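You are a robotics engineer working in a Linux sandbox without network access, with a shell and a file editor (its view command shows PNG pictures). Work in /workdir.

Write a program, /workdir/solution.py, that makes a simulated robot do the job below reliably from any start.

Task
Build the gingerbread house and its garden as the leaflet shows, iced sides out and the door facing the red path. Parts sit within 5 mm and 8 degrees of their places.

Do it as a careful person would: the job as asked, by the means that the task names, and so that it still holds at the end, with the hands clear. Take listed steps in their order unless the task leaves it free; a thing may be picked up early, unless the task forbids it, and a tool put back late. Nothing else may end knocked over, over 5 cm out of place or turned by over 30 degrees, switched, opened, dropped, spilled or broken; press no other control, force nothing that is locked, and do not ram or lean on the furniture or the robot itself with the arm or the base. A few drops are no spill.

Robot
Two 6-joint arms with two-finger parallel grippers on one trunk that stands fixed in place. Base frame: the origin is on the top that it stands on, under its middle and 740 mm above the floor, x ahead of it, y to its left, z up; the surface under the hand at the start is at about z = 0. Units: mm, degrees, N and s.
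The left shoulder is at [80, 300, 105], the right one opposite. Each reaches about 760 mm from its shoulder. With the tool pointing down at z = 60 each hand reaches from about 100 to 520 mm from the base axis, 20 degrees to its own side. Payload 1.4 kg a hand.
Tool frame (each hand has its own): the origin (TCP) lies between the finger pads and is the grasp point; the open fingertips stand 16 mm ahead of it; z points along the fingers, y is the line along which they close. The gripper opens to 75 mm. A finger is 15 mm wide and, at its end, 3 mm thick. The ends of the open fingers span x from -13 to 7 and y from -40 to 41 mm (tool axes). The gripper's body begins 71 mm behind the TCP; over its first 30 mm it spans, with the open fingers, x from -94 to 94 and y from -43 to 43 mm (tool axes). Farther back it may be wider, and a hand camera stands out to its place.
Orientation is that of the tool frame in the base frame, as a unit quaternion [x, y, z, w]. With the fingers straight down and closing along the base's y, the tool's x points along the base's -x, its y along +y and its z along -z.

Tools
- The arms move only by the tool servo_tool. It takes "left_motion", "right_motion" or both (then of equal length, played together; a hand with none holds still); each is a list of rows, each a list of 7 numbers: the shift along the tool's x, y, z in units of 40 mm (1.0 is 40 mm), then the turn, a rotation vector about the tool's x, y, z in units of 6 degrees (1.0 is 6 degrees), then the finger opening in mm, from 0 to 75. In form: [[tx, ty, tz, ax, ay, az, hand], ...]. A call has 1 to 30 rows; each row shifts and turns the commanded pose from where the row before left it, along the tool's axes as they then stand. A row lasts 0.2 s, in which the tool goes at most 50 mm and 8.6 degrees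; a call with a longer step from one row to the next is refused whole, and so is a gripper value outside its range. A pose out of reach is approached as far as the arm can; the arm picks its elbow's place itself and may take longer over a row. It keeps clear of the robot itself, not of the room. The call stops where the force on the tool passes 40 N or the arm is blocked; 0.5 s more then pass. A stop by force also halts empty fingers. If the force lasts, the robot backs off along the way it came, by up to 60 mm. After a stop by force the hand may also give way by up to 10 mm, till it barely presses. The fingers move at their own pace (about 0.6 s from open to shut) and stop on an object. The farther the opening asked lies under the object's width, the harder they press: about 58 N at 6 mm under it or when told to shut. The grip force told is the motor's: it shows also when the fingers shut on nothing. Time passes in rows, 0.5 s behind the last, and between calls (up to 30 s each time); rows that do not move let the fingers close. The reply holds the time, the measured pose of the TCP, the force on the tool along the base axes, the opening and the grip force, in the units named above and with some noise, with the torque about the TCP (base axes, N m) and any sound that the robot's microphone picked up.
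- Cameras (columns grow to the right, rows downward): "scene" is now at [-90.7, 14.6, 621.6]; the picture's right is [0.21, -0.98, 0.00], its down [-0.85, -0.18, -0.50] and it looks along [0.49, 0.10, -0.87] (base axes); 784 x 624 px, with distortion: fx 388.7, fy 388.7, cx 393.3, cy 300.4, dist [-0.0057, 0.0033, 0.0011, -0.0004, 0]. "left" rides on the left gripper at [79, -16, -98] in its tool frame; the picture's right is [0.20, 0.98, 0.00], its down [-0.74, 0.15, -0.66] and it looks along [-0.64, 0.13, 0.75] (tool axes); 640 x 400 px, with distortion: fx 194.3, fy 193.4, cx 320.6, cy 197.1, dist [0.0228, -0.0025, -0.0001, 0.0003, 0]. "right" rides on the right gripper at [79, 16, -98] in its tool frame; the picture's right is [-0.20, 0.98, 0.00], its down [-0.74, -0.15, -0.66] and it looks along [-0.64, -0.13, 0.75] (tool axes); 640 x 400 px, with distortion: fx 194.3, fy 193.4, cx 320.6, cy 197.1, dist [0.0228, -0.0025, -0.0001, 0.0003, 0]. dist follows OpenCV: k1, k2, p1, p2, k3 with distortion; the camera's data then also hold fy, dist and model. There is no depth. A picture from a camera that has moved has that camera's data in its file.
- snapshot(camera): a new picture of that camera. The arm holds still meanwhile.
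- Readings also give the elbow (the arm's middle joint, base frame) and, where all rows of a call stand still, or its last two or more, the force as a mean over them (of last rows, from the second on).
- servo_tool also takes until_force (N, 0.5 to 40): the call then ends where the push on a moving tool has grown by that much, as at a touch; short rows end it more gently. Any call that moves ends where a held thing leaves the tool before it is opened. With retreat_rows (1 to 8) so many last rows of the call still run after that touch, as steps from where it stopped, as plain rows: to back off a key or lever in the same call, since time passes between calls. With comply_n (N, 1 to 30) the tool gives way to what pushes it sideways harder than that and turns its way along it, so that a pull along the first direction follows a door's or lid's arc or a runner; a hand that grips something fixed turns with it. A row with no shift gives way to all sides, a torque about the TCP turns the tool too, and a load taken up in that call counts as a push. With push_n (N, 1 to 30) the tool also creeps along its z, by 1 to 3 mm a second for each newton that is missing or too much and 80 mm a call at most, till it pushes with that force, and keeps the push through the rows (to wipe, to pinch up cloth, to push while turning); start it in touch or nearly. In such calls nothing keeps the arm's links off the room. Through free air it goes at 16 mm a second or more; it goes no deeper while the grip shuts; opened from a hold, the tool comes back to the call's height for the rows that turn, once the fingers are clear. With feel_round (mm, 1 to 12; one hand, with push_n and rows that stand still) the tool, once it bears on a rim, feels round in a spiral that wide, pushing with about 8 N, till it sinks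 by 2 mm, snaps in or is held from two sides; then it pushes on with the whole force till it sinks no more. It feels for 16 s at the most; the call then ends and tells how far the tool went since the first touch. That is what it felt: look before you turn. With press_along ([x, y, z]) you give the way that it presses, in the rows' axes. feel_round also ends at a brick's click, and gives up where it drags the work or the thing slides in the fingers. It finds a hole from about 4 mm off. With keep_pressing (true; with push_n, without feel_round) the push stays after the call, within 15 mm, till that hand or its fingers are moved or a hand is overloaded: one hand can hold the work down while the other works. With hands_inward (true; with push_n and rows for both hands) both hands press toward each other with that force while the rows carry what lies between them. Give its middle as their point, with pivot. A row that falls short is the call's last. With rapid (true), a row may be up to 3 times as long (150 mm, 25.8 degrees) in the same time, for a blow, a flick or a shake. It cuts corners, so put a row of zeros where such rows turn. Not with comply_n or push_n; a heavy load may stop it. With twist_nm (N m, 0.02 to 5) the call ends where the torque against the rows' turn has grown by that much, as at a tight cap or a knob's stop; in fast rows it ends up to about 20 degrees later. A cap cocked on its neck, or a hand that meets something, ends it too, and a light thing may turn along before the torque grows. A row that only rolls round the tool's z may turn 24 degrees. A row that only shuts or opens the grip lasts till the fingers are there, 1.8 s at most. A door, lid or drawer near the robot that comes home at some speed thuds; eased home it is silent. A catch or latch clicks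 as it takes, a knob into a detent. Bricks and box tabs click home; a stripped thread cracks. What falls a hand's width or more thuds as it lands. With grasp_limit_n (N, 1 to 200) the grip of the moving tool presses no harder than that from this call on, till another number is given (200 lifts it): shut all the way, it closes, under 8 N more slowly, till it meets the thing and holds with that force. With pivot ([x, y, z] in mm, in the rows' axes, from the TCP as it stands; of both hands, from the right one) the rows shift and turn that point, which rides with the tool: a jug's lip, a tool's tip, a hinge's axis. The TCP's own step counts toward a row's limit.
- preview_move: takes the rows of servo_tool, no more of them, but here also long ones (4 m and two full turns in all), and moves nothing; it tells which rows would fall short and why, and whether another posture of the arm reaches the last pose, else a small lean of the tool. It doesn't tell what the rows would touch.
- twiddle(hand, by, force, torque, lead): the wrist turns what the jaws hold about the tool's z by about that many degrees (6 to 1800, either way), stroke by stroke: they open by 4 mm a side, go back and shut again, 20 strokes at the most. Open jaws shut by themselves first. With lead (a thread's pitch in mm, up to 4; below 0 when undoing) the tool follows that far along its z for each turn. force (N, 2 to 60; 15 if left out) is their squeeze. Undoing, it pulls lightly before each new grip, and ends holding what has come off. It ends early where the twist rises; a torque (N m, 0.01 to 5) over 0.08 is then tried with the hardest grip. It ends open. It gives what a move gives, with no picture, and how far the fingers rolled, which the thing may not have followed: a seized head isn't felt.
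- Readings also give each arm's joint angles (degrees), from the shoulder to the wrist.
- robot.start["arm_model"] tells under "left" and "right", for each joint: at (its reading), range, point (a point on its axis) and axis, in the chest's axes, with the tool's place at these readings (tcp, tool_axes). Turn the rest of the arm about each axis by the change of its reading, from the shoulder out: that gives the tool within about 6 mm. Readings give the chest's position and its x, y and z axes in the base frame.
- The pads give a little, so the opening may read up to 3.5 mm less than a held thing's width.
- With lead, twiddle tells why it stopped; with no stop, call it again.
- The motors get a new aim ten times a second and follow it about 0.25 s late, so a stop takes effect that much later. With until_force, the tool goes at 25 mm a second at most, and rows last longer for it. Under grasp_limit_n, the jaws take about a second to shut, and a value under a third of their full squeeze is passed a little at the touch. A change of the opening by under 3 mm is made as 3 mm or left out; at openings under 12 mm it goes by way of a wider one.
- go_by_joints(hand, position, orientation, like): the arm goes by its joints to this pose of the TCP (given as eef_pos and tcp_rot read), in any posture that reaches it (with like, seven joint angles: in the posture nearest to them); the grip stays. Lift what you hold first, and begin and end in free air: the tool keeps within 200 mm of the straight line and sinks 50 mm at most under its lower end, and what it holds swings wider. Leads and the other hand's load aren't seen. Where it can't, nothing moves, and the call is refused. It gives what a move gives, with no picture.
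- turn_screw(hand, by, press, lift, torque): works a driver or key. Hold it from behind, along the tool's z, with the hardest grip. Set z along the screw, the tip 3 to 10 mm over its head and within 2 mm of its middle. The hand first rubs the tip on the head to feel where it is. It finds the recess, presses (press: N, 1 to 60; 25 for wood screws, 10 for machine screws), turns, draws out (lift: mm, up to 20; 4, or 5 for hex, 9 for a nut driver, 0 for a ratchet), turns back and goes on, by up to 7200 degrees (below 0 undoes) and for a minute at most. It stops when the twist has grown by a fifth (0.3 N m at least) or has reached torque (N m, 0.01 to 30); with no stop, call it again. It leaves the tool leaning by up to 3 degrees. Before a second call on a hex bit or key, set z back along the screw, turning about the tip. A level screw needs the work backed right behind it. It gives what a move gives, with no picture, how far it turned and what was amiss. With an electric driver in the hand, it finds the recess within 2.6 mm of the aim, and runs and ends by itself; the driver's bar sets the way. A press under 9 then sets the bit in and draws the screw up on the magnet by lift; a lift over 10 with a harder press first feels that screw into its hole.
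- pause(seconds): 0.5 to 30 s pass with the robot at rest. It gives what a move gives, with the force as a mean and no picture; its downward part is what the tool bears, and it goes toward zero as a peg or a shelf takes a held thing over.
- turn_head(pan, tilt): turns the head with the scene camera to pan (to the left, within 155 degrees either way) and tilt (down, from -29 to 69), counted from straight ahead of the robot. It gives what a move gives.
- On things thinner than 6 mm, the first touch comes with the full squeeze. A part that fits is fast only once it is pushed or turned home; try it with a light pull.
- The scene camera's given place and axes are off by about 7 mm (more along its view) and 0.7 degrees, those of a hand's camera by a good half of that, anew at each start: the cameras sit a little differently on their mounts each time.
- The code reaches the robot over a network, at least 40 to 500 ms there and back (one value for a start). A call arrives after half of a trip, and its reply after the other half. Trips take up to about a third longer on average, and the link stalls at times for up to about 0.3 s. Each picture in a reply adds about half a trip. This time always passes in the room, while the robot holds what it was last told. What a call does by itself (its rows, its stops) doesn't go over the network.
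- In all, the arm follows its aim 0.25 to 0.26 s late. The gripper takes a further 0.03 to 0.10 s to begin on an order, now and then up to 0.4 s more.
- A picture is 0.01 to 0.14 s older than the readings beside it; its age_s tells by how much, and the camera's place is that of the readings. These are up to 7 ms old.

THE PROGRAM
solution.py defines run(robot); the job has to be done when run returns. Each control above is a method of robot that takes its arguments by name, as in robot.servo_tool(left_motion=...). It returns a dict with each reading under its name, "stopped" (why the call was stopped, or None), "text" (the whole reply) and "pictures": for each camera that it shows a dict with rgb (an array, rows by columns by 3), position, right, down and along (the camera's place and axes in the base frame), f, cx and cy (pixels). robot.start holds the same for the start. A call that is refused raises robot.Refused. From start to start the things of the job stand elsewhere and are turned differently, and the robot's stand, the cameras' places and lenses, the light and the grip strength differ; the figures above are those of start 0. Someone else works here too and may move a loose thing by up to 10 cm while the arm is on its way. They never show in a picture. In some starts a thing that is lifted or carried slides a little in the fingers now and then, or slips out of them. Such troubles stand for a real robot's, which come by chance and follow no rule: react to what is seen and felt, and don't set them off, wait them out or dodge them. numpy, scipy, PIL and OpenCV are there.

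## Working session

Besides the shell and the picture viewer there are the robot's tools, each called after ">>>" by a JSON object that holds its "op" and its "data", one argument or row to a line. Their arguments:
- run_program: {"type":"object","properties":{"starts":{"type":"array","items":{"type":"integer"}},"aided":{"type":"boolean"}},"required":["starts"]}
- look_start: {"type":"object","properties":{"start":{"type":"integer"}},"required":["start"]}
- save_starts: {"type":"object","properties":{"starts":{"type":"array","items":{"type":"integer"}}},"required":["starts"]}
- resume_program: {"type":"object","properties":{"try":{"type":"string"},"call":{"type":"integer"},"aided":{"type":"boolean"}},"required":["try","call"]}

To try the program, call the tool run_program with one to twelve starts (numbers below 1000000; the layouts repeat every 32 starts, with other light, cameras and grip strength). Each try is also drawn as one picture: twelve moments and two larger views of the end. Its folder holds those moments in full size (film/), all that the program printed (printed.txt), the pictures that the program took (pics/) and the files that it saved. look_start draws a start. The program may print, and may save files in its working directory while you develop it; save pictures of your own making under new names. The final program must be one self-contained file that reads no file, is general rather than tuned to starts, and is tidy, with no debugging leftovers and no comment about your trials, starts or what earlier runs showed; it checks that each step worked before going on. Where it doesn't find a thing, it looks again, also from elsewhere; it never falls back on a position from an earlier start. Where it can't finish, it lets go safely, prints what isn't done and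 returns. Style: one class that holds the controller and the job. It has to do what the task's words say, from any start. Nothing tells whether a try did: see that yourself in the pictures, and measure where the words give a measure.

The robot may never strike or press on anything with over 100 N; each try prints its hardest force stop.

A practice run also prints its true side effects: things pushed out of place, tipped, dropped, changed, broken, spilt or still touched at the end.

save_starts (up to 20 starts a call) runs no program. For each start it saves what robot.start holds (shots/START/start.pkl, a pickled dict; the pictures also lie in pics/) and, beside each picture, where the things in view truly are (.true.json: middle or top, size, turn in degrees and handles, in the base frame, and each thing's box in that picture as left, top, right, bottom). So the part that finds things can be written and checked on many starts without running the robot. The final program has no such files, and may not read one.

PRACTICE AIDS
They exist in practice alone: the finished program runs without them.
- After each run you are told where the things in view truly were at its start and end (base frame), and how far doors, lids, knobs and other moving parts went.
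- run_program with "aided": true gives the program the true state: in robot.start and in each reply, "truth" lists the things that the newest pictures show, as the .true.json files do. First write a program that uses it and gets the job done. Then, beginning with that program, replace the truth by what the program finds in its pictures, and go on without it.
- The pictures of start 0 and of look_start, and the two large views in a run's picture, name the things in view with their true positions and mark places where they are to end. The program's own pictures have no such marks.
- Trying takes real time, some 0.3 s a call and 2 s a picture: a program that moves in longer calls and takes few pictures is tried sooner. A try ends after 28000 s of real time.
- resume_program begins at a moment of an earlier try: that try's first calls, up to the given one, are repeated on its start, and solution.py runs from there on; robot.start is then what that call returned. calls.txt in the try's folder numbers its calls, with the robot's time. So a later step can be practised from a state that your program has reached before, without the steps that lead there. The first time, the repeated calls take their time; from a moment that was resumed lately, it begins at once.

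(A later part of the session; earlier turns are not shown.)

```bash
cd /workdir; cat src/5_filter.py src/6_find.py
```

```text
# ---------------------------------------------------------------- the controller and the job

# An arm's errors, per joint: offset, sag per N m, change over the range, play; then the twist of its foot.
JOINT_PLAY = np.array([0.16, 0.07, 0.07, 0.12, 0.2, 0.15])
ARM_SPREAD = np.diag(np.r_[np.r_[[1, 1, 1.2, 2.8, 1.8, 3.3], [0.01, 0.08, 0.15, 0.6, 1.5, 2], [0.3] * 6, JOINT_PLAY] ** 2,
                           np.diag(spread(1.5, 0.2))])
USUAL_ERRORS = np.r_[np.zeros(6), [0, 0.05, 0.08, 0.25, 0.5, 0], np.zeros(18)]
JOINT_MIDDLE = np.array([0.0, 25, 75, 60, 0, 0])
FIT_FLOOR = spread(0.12, 0.15)
ON_TABLE = spread((1, 1, 0.02), (0.01, 0.01, 0.4))
IN_SLOT = spread((0.8, 0.7, 0.3), (1.5, 0.4, 0.9))
IN_JAWS = spread((1, 0.1, 1), (0.2, 1.6, 0.2))
LOOSE_IN_SEAT = spread((1, 1, 3), (5, 5, 2))
ASTRAY = spread(3, 5)
SEEN_WELL = 0.52
SIZE_DOUBT = {"board": 0.0005, "jaws": 0.0, "lollipop": 0.025, "gumdrop": 0.025, "stick": 0.015}
PAD_GIVE = 0.8
ROW_UNITS = np.r_[[40.0] * 3, [6 * DEGREE] * 3]
DITHER = np.array([0.95, 1.8, -2.2, 1.7, 1.5, 1.3])
ROOMY, SNUG = 16.0, 8.0  # by how much the jaws open wider than the part
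HOVER, POISE = 20.0, 5.0  # heights over a seat's mouth at which a part arrives and is lined up
LEAST_ROOM, LEAST_GAP = 1.8, -1.5
SHOULDER, SHOULDER_LAG = np.eye(6)[1], 0.6
PARK = np.array([50.0, -20, 100, 70, 0, 0])


class Trouble(Exception):
    """A step did not work out as it should."""


class Hemmed(Trouble):
    """An arm has no clear way to its goal, and has not moved."""


class Builder:
    def __init__(self, robot):
        self.robot = robot
        self.random = np.random.default_rng(0)
        self.covariance = np.zeros((0, 0))
        self.frames, self.things, self.parts, self.arms = [], [], [], {}
        for hand, side in SIDES.items():
            joints = read_joints(hand, robot.start)
            arm = self.add_frame(hand, None, ARM_SPREAD, side=side, errors=USUAL_ERRORS.copy(), joints=joints,
                                 command=joints, opening=75.0, width=75.0, squeeze=0.0, held=None, grasp=None, parked=False, trust=0.0,
                                 way_back=None, witness=False)
            arm.camera = self.add_frame(hand, arm, spread((3, 3.5, 4.5), 0.45), CAMERA_MOUNTS[hand], white=None)
            arm.jaws = self.add_frame("jaws", arm, spread(0.25, 0.4), slack=None)
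            self.arms[hand] = arm
        self.head = self.add_frame("head", None, spread(1e-3, 1e-3))
        self.scene = self.add_frame("scene", self.head, spread((5, 5, 9), 0.7), white=None)
        self.board = self.add_thing("board", slack=9 * ON_TABLE)
        self.trays = {name: self.add_thing("tray", slack=9 * ON_TABLE) for name in STOCK}
        self.tops = [self.board, *self.trays.values()]
        self.seats = leaflet_seats(self.board)
        self.surroundings, self.gaze, self.slots = [], None, []
        for name, tray in self.trays.items():
            for form, pose in STOCK[name]:
                part = self.add_part(form)
                part.station, part.slack = station(tray, pose, TAB, form=form, part=part), 4 * IN_SLOT
                self.slots.append(part.station)
                self.reset(part, tray, pose, 2 * IN_SLOT)
        for form in LOOSE:
            self.add_part(form)

    # ------------------------------------------------------------ what is where

    def add_frame(self, name, parent, covariance, pose=np.eye(4), errors=None, **more):
        """Adds an arm, a camera or a thing to the filter; its error is a twist in its own frame."""
        start = len(self.covariance)
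        frame = Record(name=name, parent=parent, pose=pose, errors=errors, at=slice(start, start + len(covariance)), **more)
        self.covariance = np.pad(self.covariance, (0, len(covariance)))
        self.frames.append(frame)
        self.loosen(frame, covariance)
        return frame

    def add_thing(self, form, slack):
        """Slack is how far the thing may have slid when it is not quite where it was."""
        thing = self.add_frame(form, None, slack, shape=SHAPES[form], slack=slack, found=False)
        self.things.append(thing)
        return thing

    def add_part(self, form):
        part = self.add_thing(form, slack=ASTRAY)
        vars(part).update(kind=KINDS[form], station=None, looks=0, setbacks=0, berth=0.0, ghost=False, spare=ROOMY)
        self.parts.append(part)
        return part

    def loosen(self, frame, covariance):
        self.covariance[frame.at, frame.at] += covariance

    def reset(self, frame, parent, pose, covariance):
        """Forgets a thing's pose and takes this one, relative to the parent."""
        frame.parent, frame.pose = parent, pose
        self.covariance[frame.at] = self.covariance[:, frame.at] = 0
        self.loosen(frame, covariance)

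    def remap(self, frame, mapping):
        self.covariance[frame.at] = mapping @ self.covariance
        self.covariance[:, frame.at] = self.covariance @ mapping.T

    def attach(self, frame, parent, turn=np.eye(4)):
        """Lets a thing move with another parent from now on; a turn of its symmetry may rename its axes."""
        world = self.where(frame) @ turn
        self.remap(frame, adjoint(inverse(world)) @ (self.twists(frame) - self.twists(parent)))
        frame.parent, frame.pose = parent, inverse(self.where(parent)) @ world

    def error_basis(self, arm, joints):
        terms = (np.ones(6), gravity_torques(arm.side, joints), (joints - JOINT_MIDDLE) / 50, np.ones(6))
        return np.hstack([np.diag(term) for term in terms])

    def joint_error(self, arm, joints):
        return self.error_basis(arm, joints) @ arm.errors[:24]

    def arm_pose(self, arm, joints):
        return from_twist(arm.errors[24:]) @ tool_pose(arm.side, joints + self.joint_error(arm, joints))

    def aim(self, arm, pose):
        """The joint readings at which the tool truly has this pose."""
        joints = solve_joints(arm.side, inverse(from_twist(arm.errors[24:])) @ pose)
        return joints - self.joint_error(arm, joints - self.joint_error(arm, joints))

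    def where(self, frame):
        if frame is None:
            return np.eye(4)
        if frame.errors is None:
            return self.where(frame.parent) @ frame.pose
        return self.arm_pose(frame, frame.joints)

    def twists(self, frame):
        """How each of the filter's errors moves the frame, as twists in the base frame."""
        if frame is None:
            return np.zeros((6, len(self.covariance)))
        matrix = self.twists(frame.parent)
        if frame.errors is None:
            matrix[:, frame.at] = adjoint(self.where(frame))
        else:
            by_joint = joint_twists(frame.side, frame.joints) @ self.error_basis(frame, frame.joints)
            matrix[:, frame.at] = np.hstack([by_joint, np.eye(6)])
        return matrix

    def relative_errors(self, frame, reference):
        """How each of the filter's errors moves the frame against the reference, in the frame's axes."""
        return adjoint(inverse(self.where(frame))) @ (self.twists(frame) - self.twists(reference))

    def doubt(self, frame, reference):
        mapping = self.relative_errors(frame, reference)
        return mapping @ self.covariance @ mapping.T + 1e-12 * np.eye(6)

    def correct(self, frame, reference, twist, information):
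        """Takes in that the frame is best estimated as off by this twist, with that much new information."""
        shared = self.covariance @ self.relative_errors(frame, reference).T
        prior = self.doubt(frame, reference)
        change = shared @ np.linalg.solve(prior, twist)
        self.covariance -= shared @ np.linalg.solve(np.eye(6) + information @ prior, information) @ shared.T
        self.covariance = (self.covariance + self.covariance.T) / 2
        for other in self.frames:
            if other.errors is None:
                other.pose = other.pose @ from_twist(change[other.at])
            else:
                other.errors = other.errors + change[other.at]

    def constrain(self, frame, reference, slopes, errors, deviation):
        """Takes in that these errors, which change with the frame's twist by the slopes, are about zero."""
        information = slopes.T @ slopes / deviation ** 2
        total = np.linalg.inv(self.doubt(frame, reference)) + information
        self.correct(frame, reference, np.linalg.solve(total, -slopes.T @ errors / deviation ** 2), information)

    def track_arm(self, arm, joints):
        """Takes new joint readings; the play of the joints is known less the farther they have moved."""
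        kept = np.exp(-np.abs(joints - arm.joints).max() / 12)
        play = slice(arm.at.start + 18, arm.at.start + 24)
        self.covariance[play] *= kept
        self.covariance[:, play] *= kept
        self.covariance[play, play] += np.diag((1 - kept ** 2) * JOINT_PLAY ** 2)
        arm.errors[18:24] *= kept
        arm.joints = joints

    def known(self):
        return [thing for thing in self.things if thing.found]

    def middle(self, thing):
        return apply(self.where(thing), (thing.shape.low + thing.shape.high) / 2)[0]

    def ground(self, points):
        """The height of the table, board or tray under each point."""
        heights = np.zeros(points.shape[:-1])
        for top in self.tops:
            pose = self.where(top)
            over = (np.abs(apply(inverse(pose), points)[..., :2]) < top.shape.high[:2]).all(-1)
            heights[over] = pose[2, 3]
        return heights

    # ------------------------------------------------------------ seeing

    def take_view(self, camera):
        picture = self.robot.snapshot(camera=camera.name)["pictures"][camera.name]
        view = make_view(picture, camera)
        if camera is self.scene:
            self.head.pose = picture_pose(picture)
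        else:
            arm = camera.parent
            self.track_arm(arm, solve_joints(arm.side, picture_pose(picture) @ inverse(CAMERA_MOUNTS[arm.name])))
            arm.jaws.shape = jaw_shape(arm.width)
            self.observe(view, arm.jaws)
        return view

    def arm_balls(self, arm):
        hand = carried(self.where(arm), hand_balls(arm.side, arm.width))
        return np.vstack([hand, link_balls(arm.side, arm.joints)])

    def obstruction(self, view, thing):
        """A test for which points (base frame) are hidden by the robot or by things other than this one."""
        eye = self.where(view.camera)[:3, 3]
        balls = np.vstack([POLE_BALLS] + [self.arm_balls(arm) for arm in self.arms.values() if arm.jaws is not thing])
        balls = balls[length(balls[:, :3] - eye) > balls[:, 3] + 45]
        others = [(other.shape, inverse(self.where(other))) for other in self.known() if other is not thing]

        def hidden(points):
            blocked = behind_balls(eye, points, balls)
            for form, local in others:
                blocked |= blocks_sight(form, (local @ np.r_[eye, 1])[:3], apply(local, points), -0.3)
            return blocked | (points[:, 2] < -2)
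        return hidden

    def edges_in_sight(self, view, thing):
        """A function from the thing's pose in the camera's frame to those of its edge samples that show. A held
        thing is narrower along the jaws' way."""
        camera, hidden, form = self.where(view.camera), self.obstruction(view, thing), thing.shape
        for arm in self.arms.values():
            if arm.held is thing:
                squeeze = np.diag([1, min(1, (arm.width + PAD_GIVE) / arm.grasp.width), 1, 1])
                form = shape((form.solids, form.edges), frame=inverse(thing.pose) @ squeeze @ thing.pose)

        def visible(pose):
            edges = facing_edges(view, pose, form.edges, 400)
            edges = edges[~blocks_sight(form, inverse(pose)[:3, 3], edges["point"], 0.6)]
            return edges[~hidden(apply(camera @ pose, edges["point"]))]
        return visible

    def fit(self, view, thing, slack=0.0):
        """Fits the thing's edges to the picture, within what is known of its pose; changes nothing."""
        root = np.linalg.cholesky(self.doubt(thing, view.camera) + slack)
        pose = inverse(self.where(view.camera)) @ self.where(thing)
        strains = [SIZE_DOUBT.get(thing.name.split()[-1], 0.005) * np.eye(3)]
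        if any(arm.held is thing for arm in self.arms.values()):
            strains.append(0.015 * np.outer(thing.pose[1, :3], thing.pose[1, :3]))
        if thing.name == "roof" and pose[2, 3] < 150:
            view = halved(view)
        result = fit_edges(view, pose, root, self.edges_in_sight(view, thing), np.array(strains), self.random)
        if result:
            result.slack = slack
        return result

    def accept(self, view, thing, result):
        self.loosen(thing, result.slack)
        information = result.information @ np.linalg.inv(np.eye(6) + FIT_FLOOR @ result.information)
        self.correct(thing, view.camera, result.twist, information)
        if thing is self.board and view.camera.white is None:
            snow = np.c_[self.random.uniform(-100, 100, (400, 2)), np.zeros(400)]
            snow = apply(inverse(self.where(view.camera)) @ self.where(thing), snow)
            colours = sample(view.image, project(view, snow[in_picture(view, snow)])[None])[0]
            view.camera.white = np.median(colours[colours[:, 2] >= np.percentile(colours[:, 2], 70)], 0)

    def observe(self, view, thing):
        """Updates the thing from the picture. True if it was seen, False if it is missing, None if out of sight."""
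        result = self.fit(view, thing)
        if result is None:
            return None
        slid = thing.slack is not None and self.fit(view, thing, thing.slack)
        if slid and slid.evidence > result.evidence + 3 + 0.04 * len(result.edges):
            result = slid
        if result.quality > SEEN_WELL:
            self.accept(view, thing, result)
        return bool(result.quality > SEEN_WELL)

    def look(self, camera, *things):
        """Takes a picture and updates the things from it in turn; tells what was seen of the last."""
        view = self.take_view(camera)
        return [self.observe(view, thing) for thing in things if thing and thing.found][-1]

    # ------------------------------------------------------------ finding things

    def scan(self, view, thing, guesses, covariance, least):
        """Tries the thing at each guessed pose, and takes the best fit if it has that much evidence."""
        before, best = (thing.parent, thing.pose, self.covariance.copy()), None
        for guess in guesses:
            self.reset(thing, None, guess, covariance)
            result = self.fit(view, thing)
            if result and result.quality > SEEN_WELL and result.evidence > (best.evidence if best else least):
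                best, best.guess = result, guess
        thing.parent, thing.pose, self.covariance = before
        if best:
            self.reset(thing, None, best.guess, covariance)
            self.accept(view, thing, best)
            thing.found = True
        return best is not None

    def locate(self, view, top, guesses, covariance):
        """Looks for the board or a tray with the parts that stand on it, unless it shows where it was."""
        bare, load = top.shape, [part for part in self.parts if part.parent is top]
        top.shape = group([(bare, np.eye(4))] + [(part.shape, part.pose) for part in load])
        for part in load:
            part.found = False
        still = top.found and self.fit(view, top, top.slack)
        if not top.found or still and still.quality < 0.45 and len(still.edges) > 100:
            self.scan(view, top, guesses, covariance, 45 if top is self.board else 30)
        top.shape = bare
        for part in load:
            part.found = top.found

    def patches(self, view, part):
        """Places on the table, board or trays where the picture shows a patch of the part's tint and size."""
        camera, kind_ = self.where(view.camera), part.kind
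        middles, areas = blobs(view, kind_.tint)
        middles, areas = middles[areas > 8], areas[areas > 8]
        if not len(areas):
            return []
        eye, rays = camera[:3, 3], sight_lines(view, middles) @ camera[:3, :3].T
        height = apply(kind_.rests[0], kind_.mark)[0, 2]
        depths = (height + BOARD_TOP - eye[2]) / np.minimum(rays[:, 2], -1e-3)
        ground = self.ground(eye + depths[:, None] * rays)
        depths = (height + ground - eye[2]) / np.minimum(rays[:, 2], -1e-3)
        spots = eye + depths[:, None] * rays
        misfit = np.abs(np.log(areas * (depths / view.focal[0]) ** 2 / length(rays) / kind_.patch))
        free = self.clearance(np.c_[spots, np.zeros(len(spots))][:, None], self.obstacles(part)) > 1
        good = (misfit < 1.1) & free & (spots[:, 0] > -30) & (spots[:, 0] < 740) & (np.abs(spots[:, 1]) < 900)
        good &= ~self.obstruction(view, part)(spots - height * UP + 3 * UP)
        return [np.r_[spots[k, :2], ground[k]] for k in np.argsort(misfit) if good[k]][:4]

    def spot(self, view, part, nearby=False):
        """Looks for a part that lies loose anywhere in the picture, or only near where it is thought to be."""
        spots = [p for p in self.patches(view, part) if not nearby or length(p - self.middle(part)) < 60]
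        guesses = [shift(*p) @ turn @ rest for p in spots for rest in part.kind.rests for turn in SPINS[::2]]
        if nearby or part.ghost:  # It may still stand in its slot, leaning.
            guesses += list(self.where(part) @ spin("x", [0, 0, 0, 18, -18]))
        seen = self.scan(view, part, guesses, spread(5, 9), least=3)
        if seen:
            part.station, part.slack, part.looks, part.ghost = None, ASTRAY, 0, False
        return seen

    def viewpoints(self, arm, target, distances, count, elevation=40):
        """Joint readings, clear of everything, at which the hand's camera has the target ahead of the fingers."""
        def draw(low, high):
            return self.random.uniform(low, high, count)
        pan = np.degrees(np.arctan2(target[1] - 300 * arm.side, target[0] - 60))
        turns = spin("z", pan + draw(-25, 25)) @ spin("y", draw(-50, 0)) @ spin("x", draw(-30, 30)) @ spin("z", draw(-100, 100))
        cameras = turns @ POINT_DOWN @ arm.camera.pose
        sights = unit(np.c_[draw(-0.4, 0.4), draw(-0.65, -0.2), np.ones(count)]) * draw(*distances)[:, None]
        cameras[:, :3, 3] = target - np.einsum("nij,nj->ni", cameras[:, :3, :3], sights)
        cameras = cameras[unit(cameras[:, :3, 3] - target)[:, 2] > np.sin(elevation * DEGREE)]
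        joints = solve_joints(arm.side, cameras @ inverse(arm.camera.pose)) - self.joint_error(arm, arm.joints)
        joints = joints[joint_room(joints) > 8][:250]
        joints = joints[tool_pose(arm.side, joints)[:, 2, 3] > 75]
        return joints[self.arm_clearance(arm, joints) > 32] if len(joints) else joints

    def gain(self, arm, joints, thing):
        """How much a picture from these joint readings would tell about the thing."""
        now, arm.joints = arm.joints, joints
        view = Record(camera=arm.camera, **HAND_LENS)
        pose = inverse(self.where(arm.camera)) @ self.where(thing)
        edges, doubt = self.edges_in_sight(view, thing)(pose), self.doubt(thing, arm.camera)
        arm.joints = now
        _, normals, _, slopes = linearise(view, pose, edges)
        slopes = np.einsum("ni,nij->nj", normals, slopes) * min(1, 60 / (len(edges) + 1)) ** 0.5
        return np.linalg.slogdet(np.eye(6) + 3 * slopes.T @ slopes @ doubt)[1] + 2 * np.log(len(edges) + 1)

    def face(self, arm, thing, nearest=130.0, elevation=35):
        """Moves the hand to where its camera learns most about the thing. False if it cannot get there."""
        if thing is not self.other(arm).held:
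            self.make_room(arm)
        for widen in (1, 1.5, 2):
            choices = self.viewpoints(arm, self.middle(thing), np.array([1, 1.65]) * nearest * widen, 2000, elevation)[:24]
            if len(choices):
                merits = [self.gain(arm, q, thing) - np.abs(q - arm.joints).max() / 60 for q in choices]
                if self.reaches(arm, choices[np.argmax(merits)]):
                    return True
        return False

    def reaches(self, arm, viewpoint):
        try:
            self.travel(arm, viewpoint)
        except Hemmed:
            return False
        return True

    def other(self, arm):
        return self.arms["right" if arm.side > 0 else "left"]

    def nearer_arm(self, point):
        return self.arms["left" if point[1] > 0 else "right"]

    def rest_on_ground(self, part):
        """Takes in that a loose part touches the table, the board or a tray."""
        pose, points = self.where(part), part.shape.edges["point"]
        world = apply(pose, points)
        grounds = self.ground(world + [[(7, 7, 0)], [(7, -7, 0)], [(-7, 7, 0)], [(-7, -7, 0)]])
        for heights, sign in ((world[:, 2] - grounds.min(0), -1), (world[:, 2] - grounds.max(0), 1)):
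            lowest = np.argmin(heights)
            if -0.3 < sign * heights[lowest] < 8:
                slopes = np.r_[pose[2, :3], np.cross(points[lowest], pose[2, :3])]
                return self.constrain(part, None, slopes[None], heights[[lowest]], 0.5)

    def tell_ends(self, view, part, lead):
        """Turns a gumdrop end over end in the filter if the pictures speak for it; returns by how much they do."""
        fits = []
        for _ in range(2):
            fits.append(self.fit(view, part, ASTRAY / 9))
            self.attach(part, part.parent, END_OVER_END)
        lead += fits[0].evidence - fits[1].evidence if all(fits) else 0
        if lead < 0:
            self.attach(part, part.parent, END_OVER_END)
        return abs(lead)

    def inspect(self, part):
        """Learns a loose part's pose from close by, or finds that it is not there."""
        arm, misses = self.nearer_arm(self.middle(part)), 0
        lead = 0 if "gumdrop" in part.name else np.inf
        for _ in range(6):
            if not self.face(arm, part, max(110, length(part.shape.high - part.shape.low) * 0.8)):
                break
            view = self.take_view(arm.camera)
            if part.looks and self.observe(view, part) or self.spot(view, part, nearby=True):
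                part.looks += 1
                lead = lead if lead > 12 else self.tell_ends(view, part, lead)
            elif misses:
                part.found = False
                raise Trouble(f"the {part.name} is not where it was seen")
            else:
                misses = 1
            if part.looks >= 3 and lead > 5:
                break
        self.rest_on_ground(part)

    def search_views(self, near):
        """Pictures from the head, and then from both hands over the table, beginning near a point."""
        for arm in self.arms.values():
            self.park(arm)
        for y in sorted((-450, 0, 450), key=lambda y: abs(y - near[1])):
            yield self.overview(y)
        board = self.where(self.board)[1, 3] if self.board.found else 0
        targets = [np.array([x, board + y, 0]) for x in (150, 370, 590) for y in range(-560, 561, 224)]
        for target in sorted(targets, key=lambda p: length(p - near)) if self.surroundings else ():
            arm = self.nearer_arm(target)
            self.make_room(arm)
            choices = self.viewpoints(arm, target, (230, 400), 3000)
            if len(choices):
                eyes = (tool_pose(arm.side, choices) @ arm.camera.pose)[:, :3, 3]
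                if self.reaches(arm, choices[np.argmax(unit(eyes - target)[:, 2])]):
                    yield self.take_view(arm.camera)

    def search(self, parts):
        """Looks around till these parts are found."""
        for view in self.search_views(self.middle(parts[0])):
            if view.camera.white is not None and all([part.found or self.spot(view, part) for part in parts]):
                return
        raise Trouble("cannot find the " + ", ".join(part.name for part in parts if not part.found))

    def overview(self, y):
        """A picture from the head, turned to that side of the table."""
        if y != self.gaze:
            pan, tilt = np.degrees([np.arctan2(y, 420), np.arctan2(620, np.hypot(420, y))])
            self.read(self.robot.turn_head(pan=float(pan), tilt=float(tilt)))
            self.gaze = y
        return self.take_view(self.scene)

    def loose_parts(self):
        return [part for part in self.parts if part.parent is None]

    def find_board_and_trays(self):
        for view in self.search_views(np.zeros(3)):
            guesses = [shift(335, y, BOARD_TOP) @ spin("z", yaw) for y in range(-360, 361, 60) for yaw in (-9, 9)]
            self.locate(view, self.board, guesses, spread((28, 25, 0.3), (0.1, 0.1, 6)))
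            for name, side in (("tray", -1), ("rack", 1)) if self.board.found else ():
                guesses = [shift(x, self.where(self.board)[1, 3] + side * y, TRAY_TOP)
                           for x in (295, 330, 365) for y in range(250, 401, 30)]
                self.locate(view, self.trays[name], guesses, spread((15, 12, 0.3), (0.1, 0.1, 5)))
            if all(top.found for top in self.tops):
                return
        raise Trouble("cannot find the board and both trays")

    def review(self):
        """Checks from the head that nothing has been moved, and looks for what has."""
        view = self.overview(round(self.where(self.board)[1, 3] / 150) * 150)
        for top in self.tops:
            guesses = [shift(x, y, 0) @ self.where(top) @ spin("z", yaw)
                       for x in range(-90, 91, 45) for y in range(-90, 91, 45) for yaw in (-14, 0, 14)]
            self.locate(view, top, guesses, spread((18, 18, 0.3), (0.1, 0.1, 6)))
        for part in self.loose_parts():
            part.found = part.found and not self.has_gone(view, part)
        for part in self.loose_parts():
            part.found or self.spot(view, part)

    def has_gone(self, view, part):
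        """Whether a loose part's place is in plain sight, with no patch of its tint there."""
        centre = apply(self.where(part), part.kind.mark)
        around = centre + 14 * np.array([(1, 0, 0), (-1, 0, 0), (0, 1, 0), (0, -1, 0), (0, 0, 0)]) + 3 * UP
        local = apply(inverse(self.where(view.camera)), around)
        if self.obstruction(view, part)(around).any() or not in_picture(view, local).all():
            return False
        pixels = np.argwhere(tinted(view, part.kind.tint))[:, ::-1]
        return (length(pixels - project(view, local[-1])) < 17 * view.focal[0] / local[-1, 2]).sum() < 6

    def survey(self):
        """Finds everything, and learns the errors of arms and cameras from close views of the board and trays."""
        for arm in self.arms.values():
            self.glide(arm, shift(-15, 0, 45) @ self.where(arm) @ spin("y", -15))
        self.find_board_and_trays()
        self.surroundings = [(SHAPES[form], self.where(self.trays["tray"]) @ pose) for form, pose in SURROUNDINGS.items()]
        for view in itertools.islice(self.search_views(np.zeros(3)), 3):
            for part in self.loose_parts():
                part.found or self.spot(view, part)
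        for arm, name in zip(self.arms.values(), ("rack", "tray")):
            stock = [part for part in self.parts if part.parent is self.trays[name]]
            for thing in [self.board] * 4 + [stock[0], stock[3], stock[-1 if name == "rack" else 6]]:
                if self.face(arm, thing, 170):
                    self.look(arm.camera, *([thing] if thing is self.board else stock))
```

```bash
cd /workdir; cat src/3_vision.py; cat dev/spy.py; cat dev/ed.py; cat dev/ev.sh dev/lg.sh
```

```text
# ---------------------------------------------------------------- pictures

CHANNEL_MIX = np.array([[0.33, 0.33, 0.33], [1.3, -1.3, 0], [0, 0.5, -0.5]], np.float32)
OUTLINE_BIAS = 0.35  # pixels by which a whole outline may look too wide or too narrow
HAND_LENS = dict(focal=np.full(2, 194.0), centre=np.array([320, 200]), distortion=np.zeros(5), size=np.array([640, 400]))


def make_view(picture, camera):
    image = cv2.GaussianBlur(np.asarray(picture["rgb"], np.float32), (0, 0), 0.6)
    focal = np.array([picture["f"], picture.get("fy", picture["f"])])
    return Record(camera=camera, image=image, log=np.log(cv2.GaussianBlur(image, (0, 0), 0.6) + 12), maps={},
                  focal=focal, centre=np.array([picture["cx"], picture["cy"]]), size=np.array(image.shape[1::-1]),
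                  distortion=np.asarray(picture.get("dist", np.zeros(5)), float))


def halved(view):
    """The view at half its resolution, for things that fill it."""
    if "half" not in view.maps:
        picture = dict(rgb=cv2.resize(view.image, None, fx=0.5, fy=0.5, interpolation=cv2.INTER_AREA), dist=view.distortion,
                       **dict(zip(("f", "fy", "cx", "cy"), np.r_[view.focal, view.centre - 0.5] / 2)))
        view.maps["half"] = make_view(picture, view.camera)
    return view.maps["half"]


def picture_pose(picture):
    pose = shift(*picture["position"])
    pose[:3, :3] = Rotation.from_matrix(np.transpose([picture[k] for k in ("right", "down", "along")])).as_matrix()
    return pose


def project(view, points):
    x, y = np.moveaxis(np.clip(points[..., :2] / np.maximum(points[..., 2:], 1e-3), -2.4, 2.4), -1, 0)
    k1, k2, p1, p2, k3 = view.distortion
    r = x * x + y * y
    gain = 1 + r * (k1 + r * (k2 + r * k3))
    bent = [x * gain + 2 * p1 * x * y + p2 * (r + 2 * x * x), y * gain + p1 * (r + 2 * y * y) + 2 * p2 * x * y]
    return np.stack(bent, -1) * view.focal + view.centre


def sight_lines(view, pixels):
    matrix = np.array([[view.focal[0], 0, view.centre[0]], [0, view.focal[1], view.centre[1]], [0, 0, 1]])
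    flat = cv2.undistortPoints(np.asarray(pixels, float).reshape(-1, 1, 2), matrix, view.distortion).reshape(-1, 2)
    return np.c_[flat, np.ones(len(flat))]


def in_picture(view, points, border=5):
    pixels = project(view, points)
    inside = (pixels > border) & (pixels < view.size - 1 - border)
    return inside.all(-1) & (points[..., 2] > 25)


def sample(image, pixels):
    return cv2.remap(image, pixels.astype(np.float32), None, cv2.INTER_LINEAR, borderMode=cv2.BORDER_REPLICATE)


def linearise(view, pose, edges):
    """Pixels of edge samples, their outward normals, their pixels per mm, and the pixels' slopes by the twist."""
    points = apply(pose, edges["point"])
    pixels = project(view, points)
    slopes = np.stack([project(view, points + 0.1 * axis) - pixels for axis in pose[:3, :3].T], -1) / 0.1
    along, out = (np.einsum("nij,nj->ni", slopes, edges[name]) for name in ("along", "out"))
    normals = unit(along[:, ::-1] * [1, -1])
    normals *= np.where(dot(normals, out) < 0, -1, 1)[:, None]
    return pixels, normals, length(along), np.concatenate([slopes, np.cross(edges["point"][:, None], slopes)], -1)


def facing_edges(view, pose, edges, most):
    """The edge samples that a camera could see, spread evenly over the picture; silhouettes become OUTLINE."""
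    sight = inverse(pose)[:3, 3] - edges["point"]
    scale = view.focal[0] / length(sight)
    sight = unit(sight)
    face, flank, kind = dot(edges["face"], sight), dot(edges["flank"], sight), edges["kind"]
    silhouette = (face > 0) != (flank > 0)
    shows = np.select([kind == MARK, kind == LINE, kind == FOLD],
                      [face > 0.02, face * scale > 0.3, silhouette | (np.minimum(face, flank) * scale > 0.45)], silhouette)
    shows &= in_picture(view, apply(pose, edges["point"]))
    edges, sight, silhouette = edges[shows], sight[shows], silhouette[shows]
    smooth = edges["kind"] == ROUND
    edges["along"][smooth] = unit(np.cross(edges["out"][smooth], sight[smooth]))
    edges["kind"][silhouette | (edges["kind"] == MARK)] = OUTLINE
    share = np.minimum(linearise(view, pose, edges)[2] * edges["step"] / 2.5, 1)
    share *= min(1, most / (share.sum() + 1))
    return edges[np.diff(np.floor(np.cumsum(share)), prepend=0) > 0]


def gradient(image):
    return np.stack([cv2.Sobel(image, -1, 1, 0), cv2.Sobel(image, -1, 0, 1)], -1) / 8


def response_map(view, key, blur):
    """Two channels per pixel: a colour's unit gradient, the doubled direction of any edge, or white lines."""
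    if (key, blur) not in view.maps:
        if blur:
            response = cv2.GaussianBlur(response_map(view, key, 0), (0, 0), blur)
        elif key == "line":
            ridge = cv2.morphologyEx(view.log[..., 2].copy(), cv2.MORPH_TOPHAT, np.ones((7, 7), np.uint8))
            ridge = 1.3 * ridge ** 2 / (ridge ** 2 + 0.1) - 0.15
            response = np.dstack([ridge, ridge])
        elif key == "any":
            gx, gy = np.moveaxis(gradient(view.log @ CHANNEL_MIX.T), -1, 0)
            xx, yy, xy = dot(gx, gx), dot(gy, gy), dot(gx, gy)
            response = np.dstack([xx - yy, 2 * xy]) / (xx + yy + 0.05 ** 2)[..., None]
        else:
            slope = gradient(view.log @ CONTRAST_WEIGHTS[key].astype(np.float32))
            response = slope / np.sqrt(dot(slope, slope) + 0.07 ** 2)[..., None]
        view.maps[key, blur] = response
    return view.maps[key, blur]


def edge_score(view, edges, normals, pixels, blur):
    """The mean response at the pixels (guesses x samples x 2) for each guess."""
    kind = edges["kind"]
    doubled = np.c_[normals[:, 0] ** 2 - normals[:, 1] ** 2, 2 * normals[:, 0] * normals[:, 1]]
    groups = [("any", kind != LINE, 0.45 * doubled), ("line", kind == LINE, np.full_like(normals, 0.5))]
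    groups += [(c, (kind == OUTLINE) & (edges["colour"] == c), -0.7 * normals) for c in np.unique(edges["colour"])]
    score = np.zeros(len(pixels))
    for key, chosen, weights in groups:
        if chosen.any():
            values = sample(response_map(view, key, blur), pixels[:, chosen])
            score += values.reshape(len(pixels), -1) @ weights[chosen].ravel().astype(np.float32)
    return score / len(edges)


def search_edges(view, pose, root, edges, random):
    """A coarse-to-fine random search for the best state; the twist is root @ state, the prior a unit Gaussian."""
    best, elite = np.zeros(6), np.zeros((1, 6))
    blur, first = None, True
    while blur != 0.7:
        pixels, normals, _, slopes = linearise(view, pose @ from_twist(root @ best), edges)
        slopes = slopes @ root
        _, gains, axes = np.linalg.svd(np.einsum("ni,nij->nj", normals, slopes), full_matrices=False)
        gains /= np.sqrt(len(edges))
        if blur is None:
            blur = next((b for b in (5.6, 2.8, 1.4) if gains[0] > 2.2 * b), 0.7)
        else:
            blur /= 2
        for reach in (2.0, 1.0):
            width = np.minimum(0.5, reach * blur / (gains + 1e-6)) / 2 if not first else np.full(6, 1.2)
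            guesses = elite[random.integers(len(elite), size=1500 if first else 500)]
            guesses = np.vstack([elite, guesses + random.normal(size=guesses.shape) * width @ axes])
            moved = (guesses - best) @ slopes.reshape(-1, 6).T + pixels.ravel()
            scores = edge_score(view, edges, normals, moved.reshape(len(guesses), -1, 2), blur)
            elite = guesses[np.argsort(0.004 * dot(guesses, guesses) / (0.3 + blur) - scores)[:12]]
            first = False
        best = elite[0]
    return best


def measure_edges(view, edges, pixels, normals, reach):
    """Offset along its normal and strength (0 to 1) of the likeliest edge near each sample."""
    steps = np.arange(-7, 7.1, 0.5)
    lines = pixels[:, None] + steps[:, None] * normals[:, None]
    profile = np.mean([sample(view.image, lines + k * (normals[:, ::-1] * [1, -1])[:, None]) for k in (-1, 0, 1)], 0)
    profile = profile / (profile[:, 9:-9].mean(1, keepdims=True) + 12)
    beside = {k: profile[:, 6 + k:len(steps) - 6 + k] for k in range(-6, 7)}
    slope = beside[1] - beside[-1]
    signed = -dot(slope, CONTRAST_WEIGHTS[edges["colour"]][:, None])
    unsigned = length(slope @ CHANNEL_MIX.T)
    outline = np.maximum(signed, 0) + 0.6 * unsigned * np.clip(1.6 + signed / (0.5 * unsigned + 0.02), 0.1, 1)
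    ridge = sum(beside[0] + beside[1] / 2 + beside[-1] / 2 - beside[k] - beside[-k] for k in (3, 6))[..., 1:].mean(-1) / 7
    kind = edges["kind"][:, None]
    response = np.select([kind == OUTLINE, kind == LINE], [outline, np.maximum(ridge, 0)], 0.6 * unsigned)
    before, here, after = response[:, :-2], response[:, 1:-1], response[:, 2:]
    offsets = steps[7:-7] + 0.25 * np.clip((after - before) / np.maximum(2 * here - before - after, 1e-6), -1, 1)
    strength = here ** 2 / (here ** 2 + 0.05 ** 2) * ((here >= before) & (here > after))
    choice = np.arange(len(edges)), np.argmax(strength * here ** 0.3 * np.exp(-0.5 * (offsets / reach) ** 2), 1)
    return offsets[choice], strength[choice]


def fit_edges(view, pose, root, visible, strains, random):
    """Fits a shape, seen at about this pose, to the picture; visible(pose) gives the edge samples in sight. The
    shape may be off by about each of the strains (3 x 3)."""
    edges = visible(pose)
    if len(edges) < 12:
        return None
    state = np.r_[search_edges(view, pose, root, edges[::len(edges) // 160 + 1], random), np.zeros(len(strains) + 1)]
    for step, reach in enumerate((2.0, 1.5, 1.2, 1.0, 1.0)):
        now = pose @ from_twist(root @ state[:6])
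        if step in (0, 2):
            edges = visible(now)
            if len(edges) < 12:
                return None
        pixels, normals, _, slopes = linearise(view, now, edges)
        slopes = np.einsum("ni,nij->nj", normals, slopes)
        faults = np.c_[OUTLINE_BIAS * (edges["kind"] == OUTLINE), dot(edges["point"] @ strains, slopes[:, :3]).T]
        offsets, strength = measure_edges(view, edges, pixels + normals * (faults @ state[6:, None]), normals, reach)
        share = np.where(edges["kind"] == FOLD, 0.5, 1.0)
        white, change = np.c_[slopes @ root, faults], 0 * state
        for _ in range(3):
            weights = share * strength / (1 + ((offsets - white @ change) / (0.6 * reach)) ** 2) ** 2
            weights *= min(1, 50 / len(edges)) / 0.4 ** 2
            change = np.linalg.solve(white.T * weights @ white + np.eye(len(state)), white.T @ (weights * offsets) - state)
        state = state + change
    hits = strength * np.exp(-0.5 * ((offsets - white @ change) / 0.7) ** 2)
    shared = slopes.T * weights @ faults
    information = slopes.T * weights @ slopes
    information -= shared @ np.linalg.solve(faults.T * weights @ faults + np.eye(len(strains) + 1), shared.T)
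    return Record(twist=root @ state[:6], information=information, edges=edges, hits=hits, faults=state[6:],
                  quality=share @ hits / share.sum(), evidence=share @ (hits - 0.4) - 0.25 * state @ state)


# Log ratios of red to green and of green to blue, in white light.
TINTS = {"yellow": (0.23, 1.15), "orange": (0.56, 0.84), "red": (1.08, 0.04), "pink": (0.43, -0.13),
         "green": (-0.6, 0.56), "purple": (0.56, -0.66), "ginger": (0.48, 0.38), "table": (0.3, 0.54),
         "knot": (0.36, 0.7), "tray": (0.24, 0.34), "white": (0, 0), "cream": (0.14, 0.14)}


def tinted(view, tint):
    """A mask of the pixels that have that tint."""
    if "tints" not in view.maps:
        ratios = -np.diff(np.log(view.image / view.camera.white + 0.05), axis=-1)
        view.maps["tints"] = cdist(ratios.reshape(-1, 2) * [1.6, 1], np.array(list(TINTS.values())) * [1.6, 1]).argmin(1)
    mask = (view.maps["tints"] == list(TINTS).index(tint)).reshape(view.image.shape[:2]).astype(np.uint8)
    return cv2.morphologyEx(cv2.morphologyEx(mask, cv2.MORPH_OPEN, np.ones((2, 2))), cv2.MORPH_CLOSE, np.ones((5, 5)))


def blobs(view, tint):
    """Middles and areas, in pixels, of the patches of that tint."""
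    _, _, stats, middles = cv2.connectedComponentsWithStats(tinted(view, tint))
    return middles[1:], stats[1:, cv2.CC_STAT_AREA]


def behind_balls(eye, points, balls):
    rays = points - eye
    centres = balls[:, :3] - eye
    nearest = np.clip(unit(rays) @ centres.T, 0, length(rays)[:, None] - 1)
    gaps = dot(centres, centres) - 2 * nearest * (unit(rays) @ centres.T) + nearest ** 2
    return (gaps < (balls[:, 3] + 0.6) ** 2).any(1)


"""Dev wrapper: logs calls, pictures and filter states."""
import os, sys, time, pickle, io, json, traceback, gzip
sys.path.insert(0,'/workdir/dev')
import house
from house import *
np.set_printoptions(precision=1,suppress=True,linewidth=200)
SHARED={}
for n,s in SHAPES.items(): SHARED['S'+n]=s
for n,k in KINDS.items(): SHARED['K'+n]=k
IDS={id(v):k for k,v in SHARED.items()}
class P(pickle.Pickler):
    def persistent_id(s,o): return IDS.get(id(o))
class U(pickle.Unpickler):
    def persistent_load(s,k): return SHARED[k]
def dump(o,path):
    with gzip.open(path,'wb',compresslevel=1) as f: P(f).dump(o)
def load(path):
    with gzip.open(path,'rb') as f: return U(f).load()
def state(b): return {k:v for k,v in vars(b).items() if k not in('robot','dir','log')}
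def restore(path,cls=Builder):
    b=cls.__new__(cls); vars(b).update(load(path))
    for a in b.arms.values():
        if not hasattr(a,'grasp'): a.grasp=Record(width=getattr(a,'span',6),girth=getattr(a,'span',6),unfit=0,cost=0)
    for a in b.arms.values(): vars(a).setdefault('witness',False); vars(a).setdefault('squeeze',15.)
    for x in b.seats+b.slots+[p.station for p in b.parts if p.station]:
        if hasattr(x,'anchors'):
            x.needs=[a for a,_ in x.anchors]; x.anchor=np.array(x.anchors[0][1],float) if x.anchors and x.form!='roof' else None; x.tries=14; del x.anchors
    for p in b.parts:
        vars(p).setdefault('berth',0.); vars(p).setdefault('ghost',False); vars(p).setdefault('spare',16.)
    return b
class Abort(Exception): pass
class Spy:
    limit=2000
    def __init__(s,robot,d): s.r=robot; s.n=0; s.d=d; s.start=robot.start; s.Refused=robot.Refused; s.t=robot.start.get('t',0); s.truth=None; s.f=open(d+'/calls.pkl','wb'); s.last=None
    def __getattr__(s,name):
        f=getattr(s.r,name)
        def call(**k):
            r=f(**k); s.n+=1; s.t=r.get('t',s.t); s.truth=r.get('truth') or s.truth
            if name not in('snapshot','preview_move'): s.last=r
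            if s.n>s.limit: raise Abort()
            pickle.dump((s.n,name,k,{a:v for a,v in r.items() if a not in('pictures',)}),s.f); s.f.flush()
            if name=='snapshot': dump(r['pictures'][k['camera']],'%s/p%04d.gz'%(s.d,s.n))
            if 'sound' in r.get('text','') or 'thud' in r.get('text','') or 'crack' in r.get('text',''): print(s.n,'TEXT',[l for l in r['text'].split('\n') if 'sound' in l or 'thud' in l or 'crack' in l])
            return r
        return call
def tw(T):
    t=to_twist(T); return np.r_[t[:3],t[3:]/DEGREE]
class Dev(Builder):
    def say(s,*a):
        line=' '.join(map(str,('%d t%.0f'%(s.robot.n,s.robot.t),)+a)); s.log.write(line+'\n'); s.log.flush()
    def note(s,*a):
        s.log.write(' '.join(map(str,('   %d'%s.robot.n,)+a))+'\n'); s.log.flush()
    def take_view(s,camera):
        dump(state(s),'%s/s%04d.gz'%(s.dir,s.robot.n+1)); return super().take_view(camera)
    def observe(s,view,thing):
        a=s.where(thing); c=s.where(view.camera); s._q=[]; r=super().observe(view,thing)
        d=tw(inverse(inverse(c)@a)@inverse(s.where(view.camera))@s.where(thing))
        s.note('see',view.camera.name,thing.name,r,s._q,'d',d,'sd',np.sqrt(np.diag(s.doubt(thing,view.camera)))/np.r_[1,1,1,[DEGREE]*3]); return r
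    def fit(s,view,thing,slack=0.0):
        r=super().fit(view,thing,slack)
        if r and hasattr(s,'_q') and len(s._q)<3: s._q.append('n%d q%.2f e%.0f b%s'%(len(r.edges),r.quality,r.evidence,','.join('%.0f'%x for x in r.faults)))
        return r
    def play(s,arm,path,**k):
        try: return super().play(arm,path,**k)
        finally:
            r=s.robot.last; e=tool_pose(arm.side,arm.joints)[:3,3]-tool_pose(arm.side,arm.command)[:3,3]
            s.note('play',sys._getframe(1).f_code.co_name,sys._getframe(2).f_code.co_name,arm.name,len(path),'at',s.where(arm)[:3,3],'lag',e,'F',np.array(r[arm.name+'_force']),'w',arm.width,'f%.0f'%arm.squeeze,r['stopped'] or '')
    def plan(s,part,seat,*a,**k):
        t=time.time(); r=super().plan(part,seat,*a,**k); s.say('plan',part.name,r.arm.name,'cost %.1f spare %d'%(r.cost,r.spare),'%.1fs'%(time.time()-t)); return r
    def move_part(s,part,*a,**k):
        dump(state(s),'%s/m%04d.gz'%(s.dir,s.robot.n)); s.say('MOVE',part.name,s.middle(part))
        return super().move_part(part,*a,**k)
    most=10
    def note_setback(s,part,e):
        s.say('TROUBLE',e); s.most-=1; part.setbacks+=1; part.berth+=7*isinstance(e,Hemmed)
        if s.most<0: raise Abort()
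    def permitted(s,arm,path):
        r=super().permitted(arm,path)
        if not r: s.say('HEMMED',arm.name,'%.0f'%s.self_gap(arm,path).min())
        return r
    def has_gone(s,v,p):
        r=super().has_gone(v,p)
        if r: s.say('gone',p.name,s.middle(p))
        return r
    def scan(s,v,t,*a,**k):
        r=super().scan(v,t,*a,**k)
        if r: s.note('found',t.name,v.camera.name,s.middle(t))
        return r
    def heights_over(s,part,place):
        h=super().heights_over(part,place)
        s.note('height',h,'of %.0f'%place.depth,tw(inverse(s.at_station(place))@s.where(part))); return h
    def check_house(s):
        s.say('CHECK'); dump(state(s),'%s/m%04d.gz'%(s.dir,s.robot.n)); super().check_house()
    def release(s,arm,part,place):
        s.note('release',part.name,getattr(place,'name','table'),'err',tw(inverse(s.at_station(place))@s.where(part))); super().release(arm,part,place)
        s.say('PUT',part.name,'>',getattr(place,'name','table'),tw(inverse(s.at_station(place))@s.where(part)))
def go(robot,resume=None,cls=Dev,job=None):
    d='/workdir/logs/%s_%d'%(time.strftime('%d%H%M%S'),os.getpid()); os.makedirs(d); print('LOG',d); t0=time.time()
    spy=Spy(robot,d)
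    if resume: b=restore(resume,cls); b.robot=spy; spy.n=int(resume[-7:-3])
    else: b=cls(spy)
    b.dir=d; b.log=open(d+'/log.txt','w')
    try: (job or (lambda b: b.run()))(b)
    except Exception: print(traceback.format_exc()[-300:]); b.log.write(traceback.format_exc())
    print('EMPTY',[x.name for x in b.seats if not x.part],'real %.0f'%(time.time()-t0))
    dump(state(b),d+'/end.gz'); b.say('END real %.0f cpu %.0f'%(time.time()-t0,time.process_time()))
import os; os.chdir('/workdir')
def sub(p,a,b,cnt=1):
    s=open(p).read(); assert a in s,(p,a); open(p,'w').write(s.replace(a,b) if cnt==0 else s.replace(a,b,cnt))
def between(p,a,b,new):
    s=open(p).read(); i=s.index(a); j=s.index(b,i) if b else len(s); open(p,'w').write(s[:i]+new+s[j:])
G,SH,V,PA,F,FI,M,PL,J=['src/%s.py'%n for n in '1_geometry 2_shapes 3_vision 4_parts 5_filter 6_find 7_motion 8_plan 9_job'.split()]
#!/bin/bash
# ev.sh logid [from to]: events
d=$(ls -d /workdir/logs/*$1* | tail -1)
grep -E "^[0-9]" $d/log.txt | awk -v a=${2:-0} -v b=${3:-99999} '$1+0>=a && $1+0<=b' | grep -vE " MOVE | plan " | sed -E 's/ t[0-9]+//; s/ +/ /g; s/\[ /[/g; s/ \]/]/g; s/TROUBLE (the )?/!/; s/PUT .* > /+/' | ( [ -z "$V" ] && sed -E 's/^([0-9]+ \+.*) \[.*/\1/' || cat ) | awk '{n=$1; $1=""; if($0==p){c++} else {if(c)printf "x%d",c+1; printf "; %s%s",n,$0; c=0}; p=$0} END{if(c)printf "x%d",c+1; print ""}'
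#!/bin/bash
# lg.sh logdir from to : compact log
d=$(ls -d /workdir/logs/*$1* | tail -1)
awk -v a=$2 -v b=$3 '$1+0>=a && $1+0<=b' $d/log.txt | grep -v " jaws True" | sed -E 's/ +/ /g; s/ sd \[.*//; s/ play//; s/\[ /[/g; s/ \]/]/g' | tr -d "'" | cut -c1-140
```

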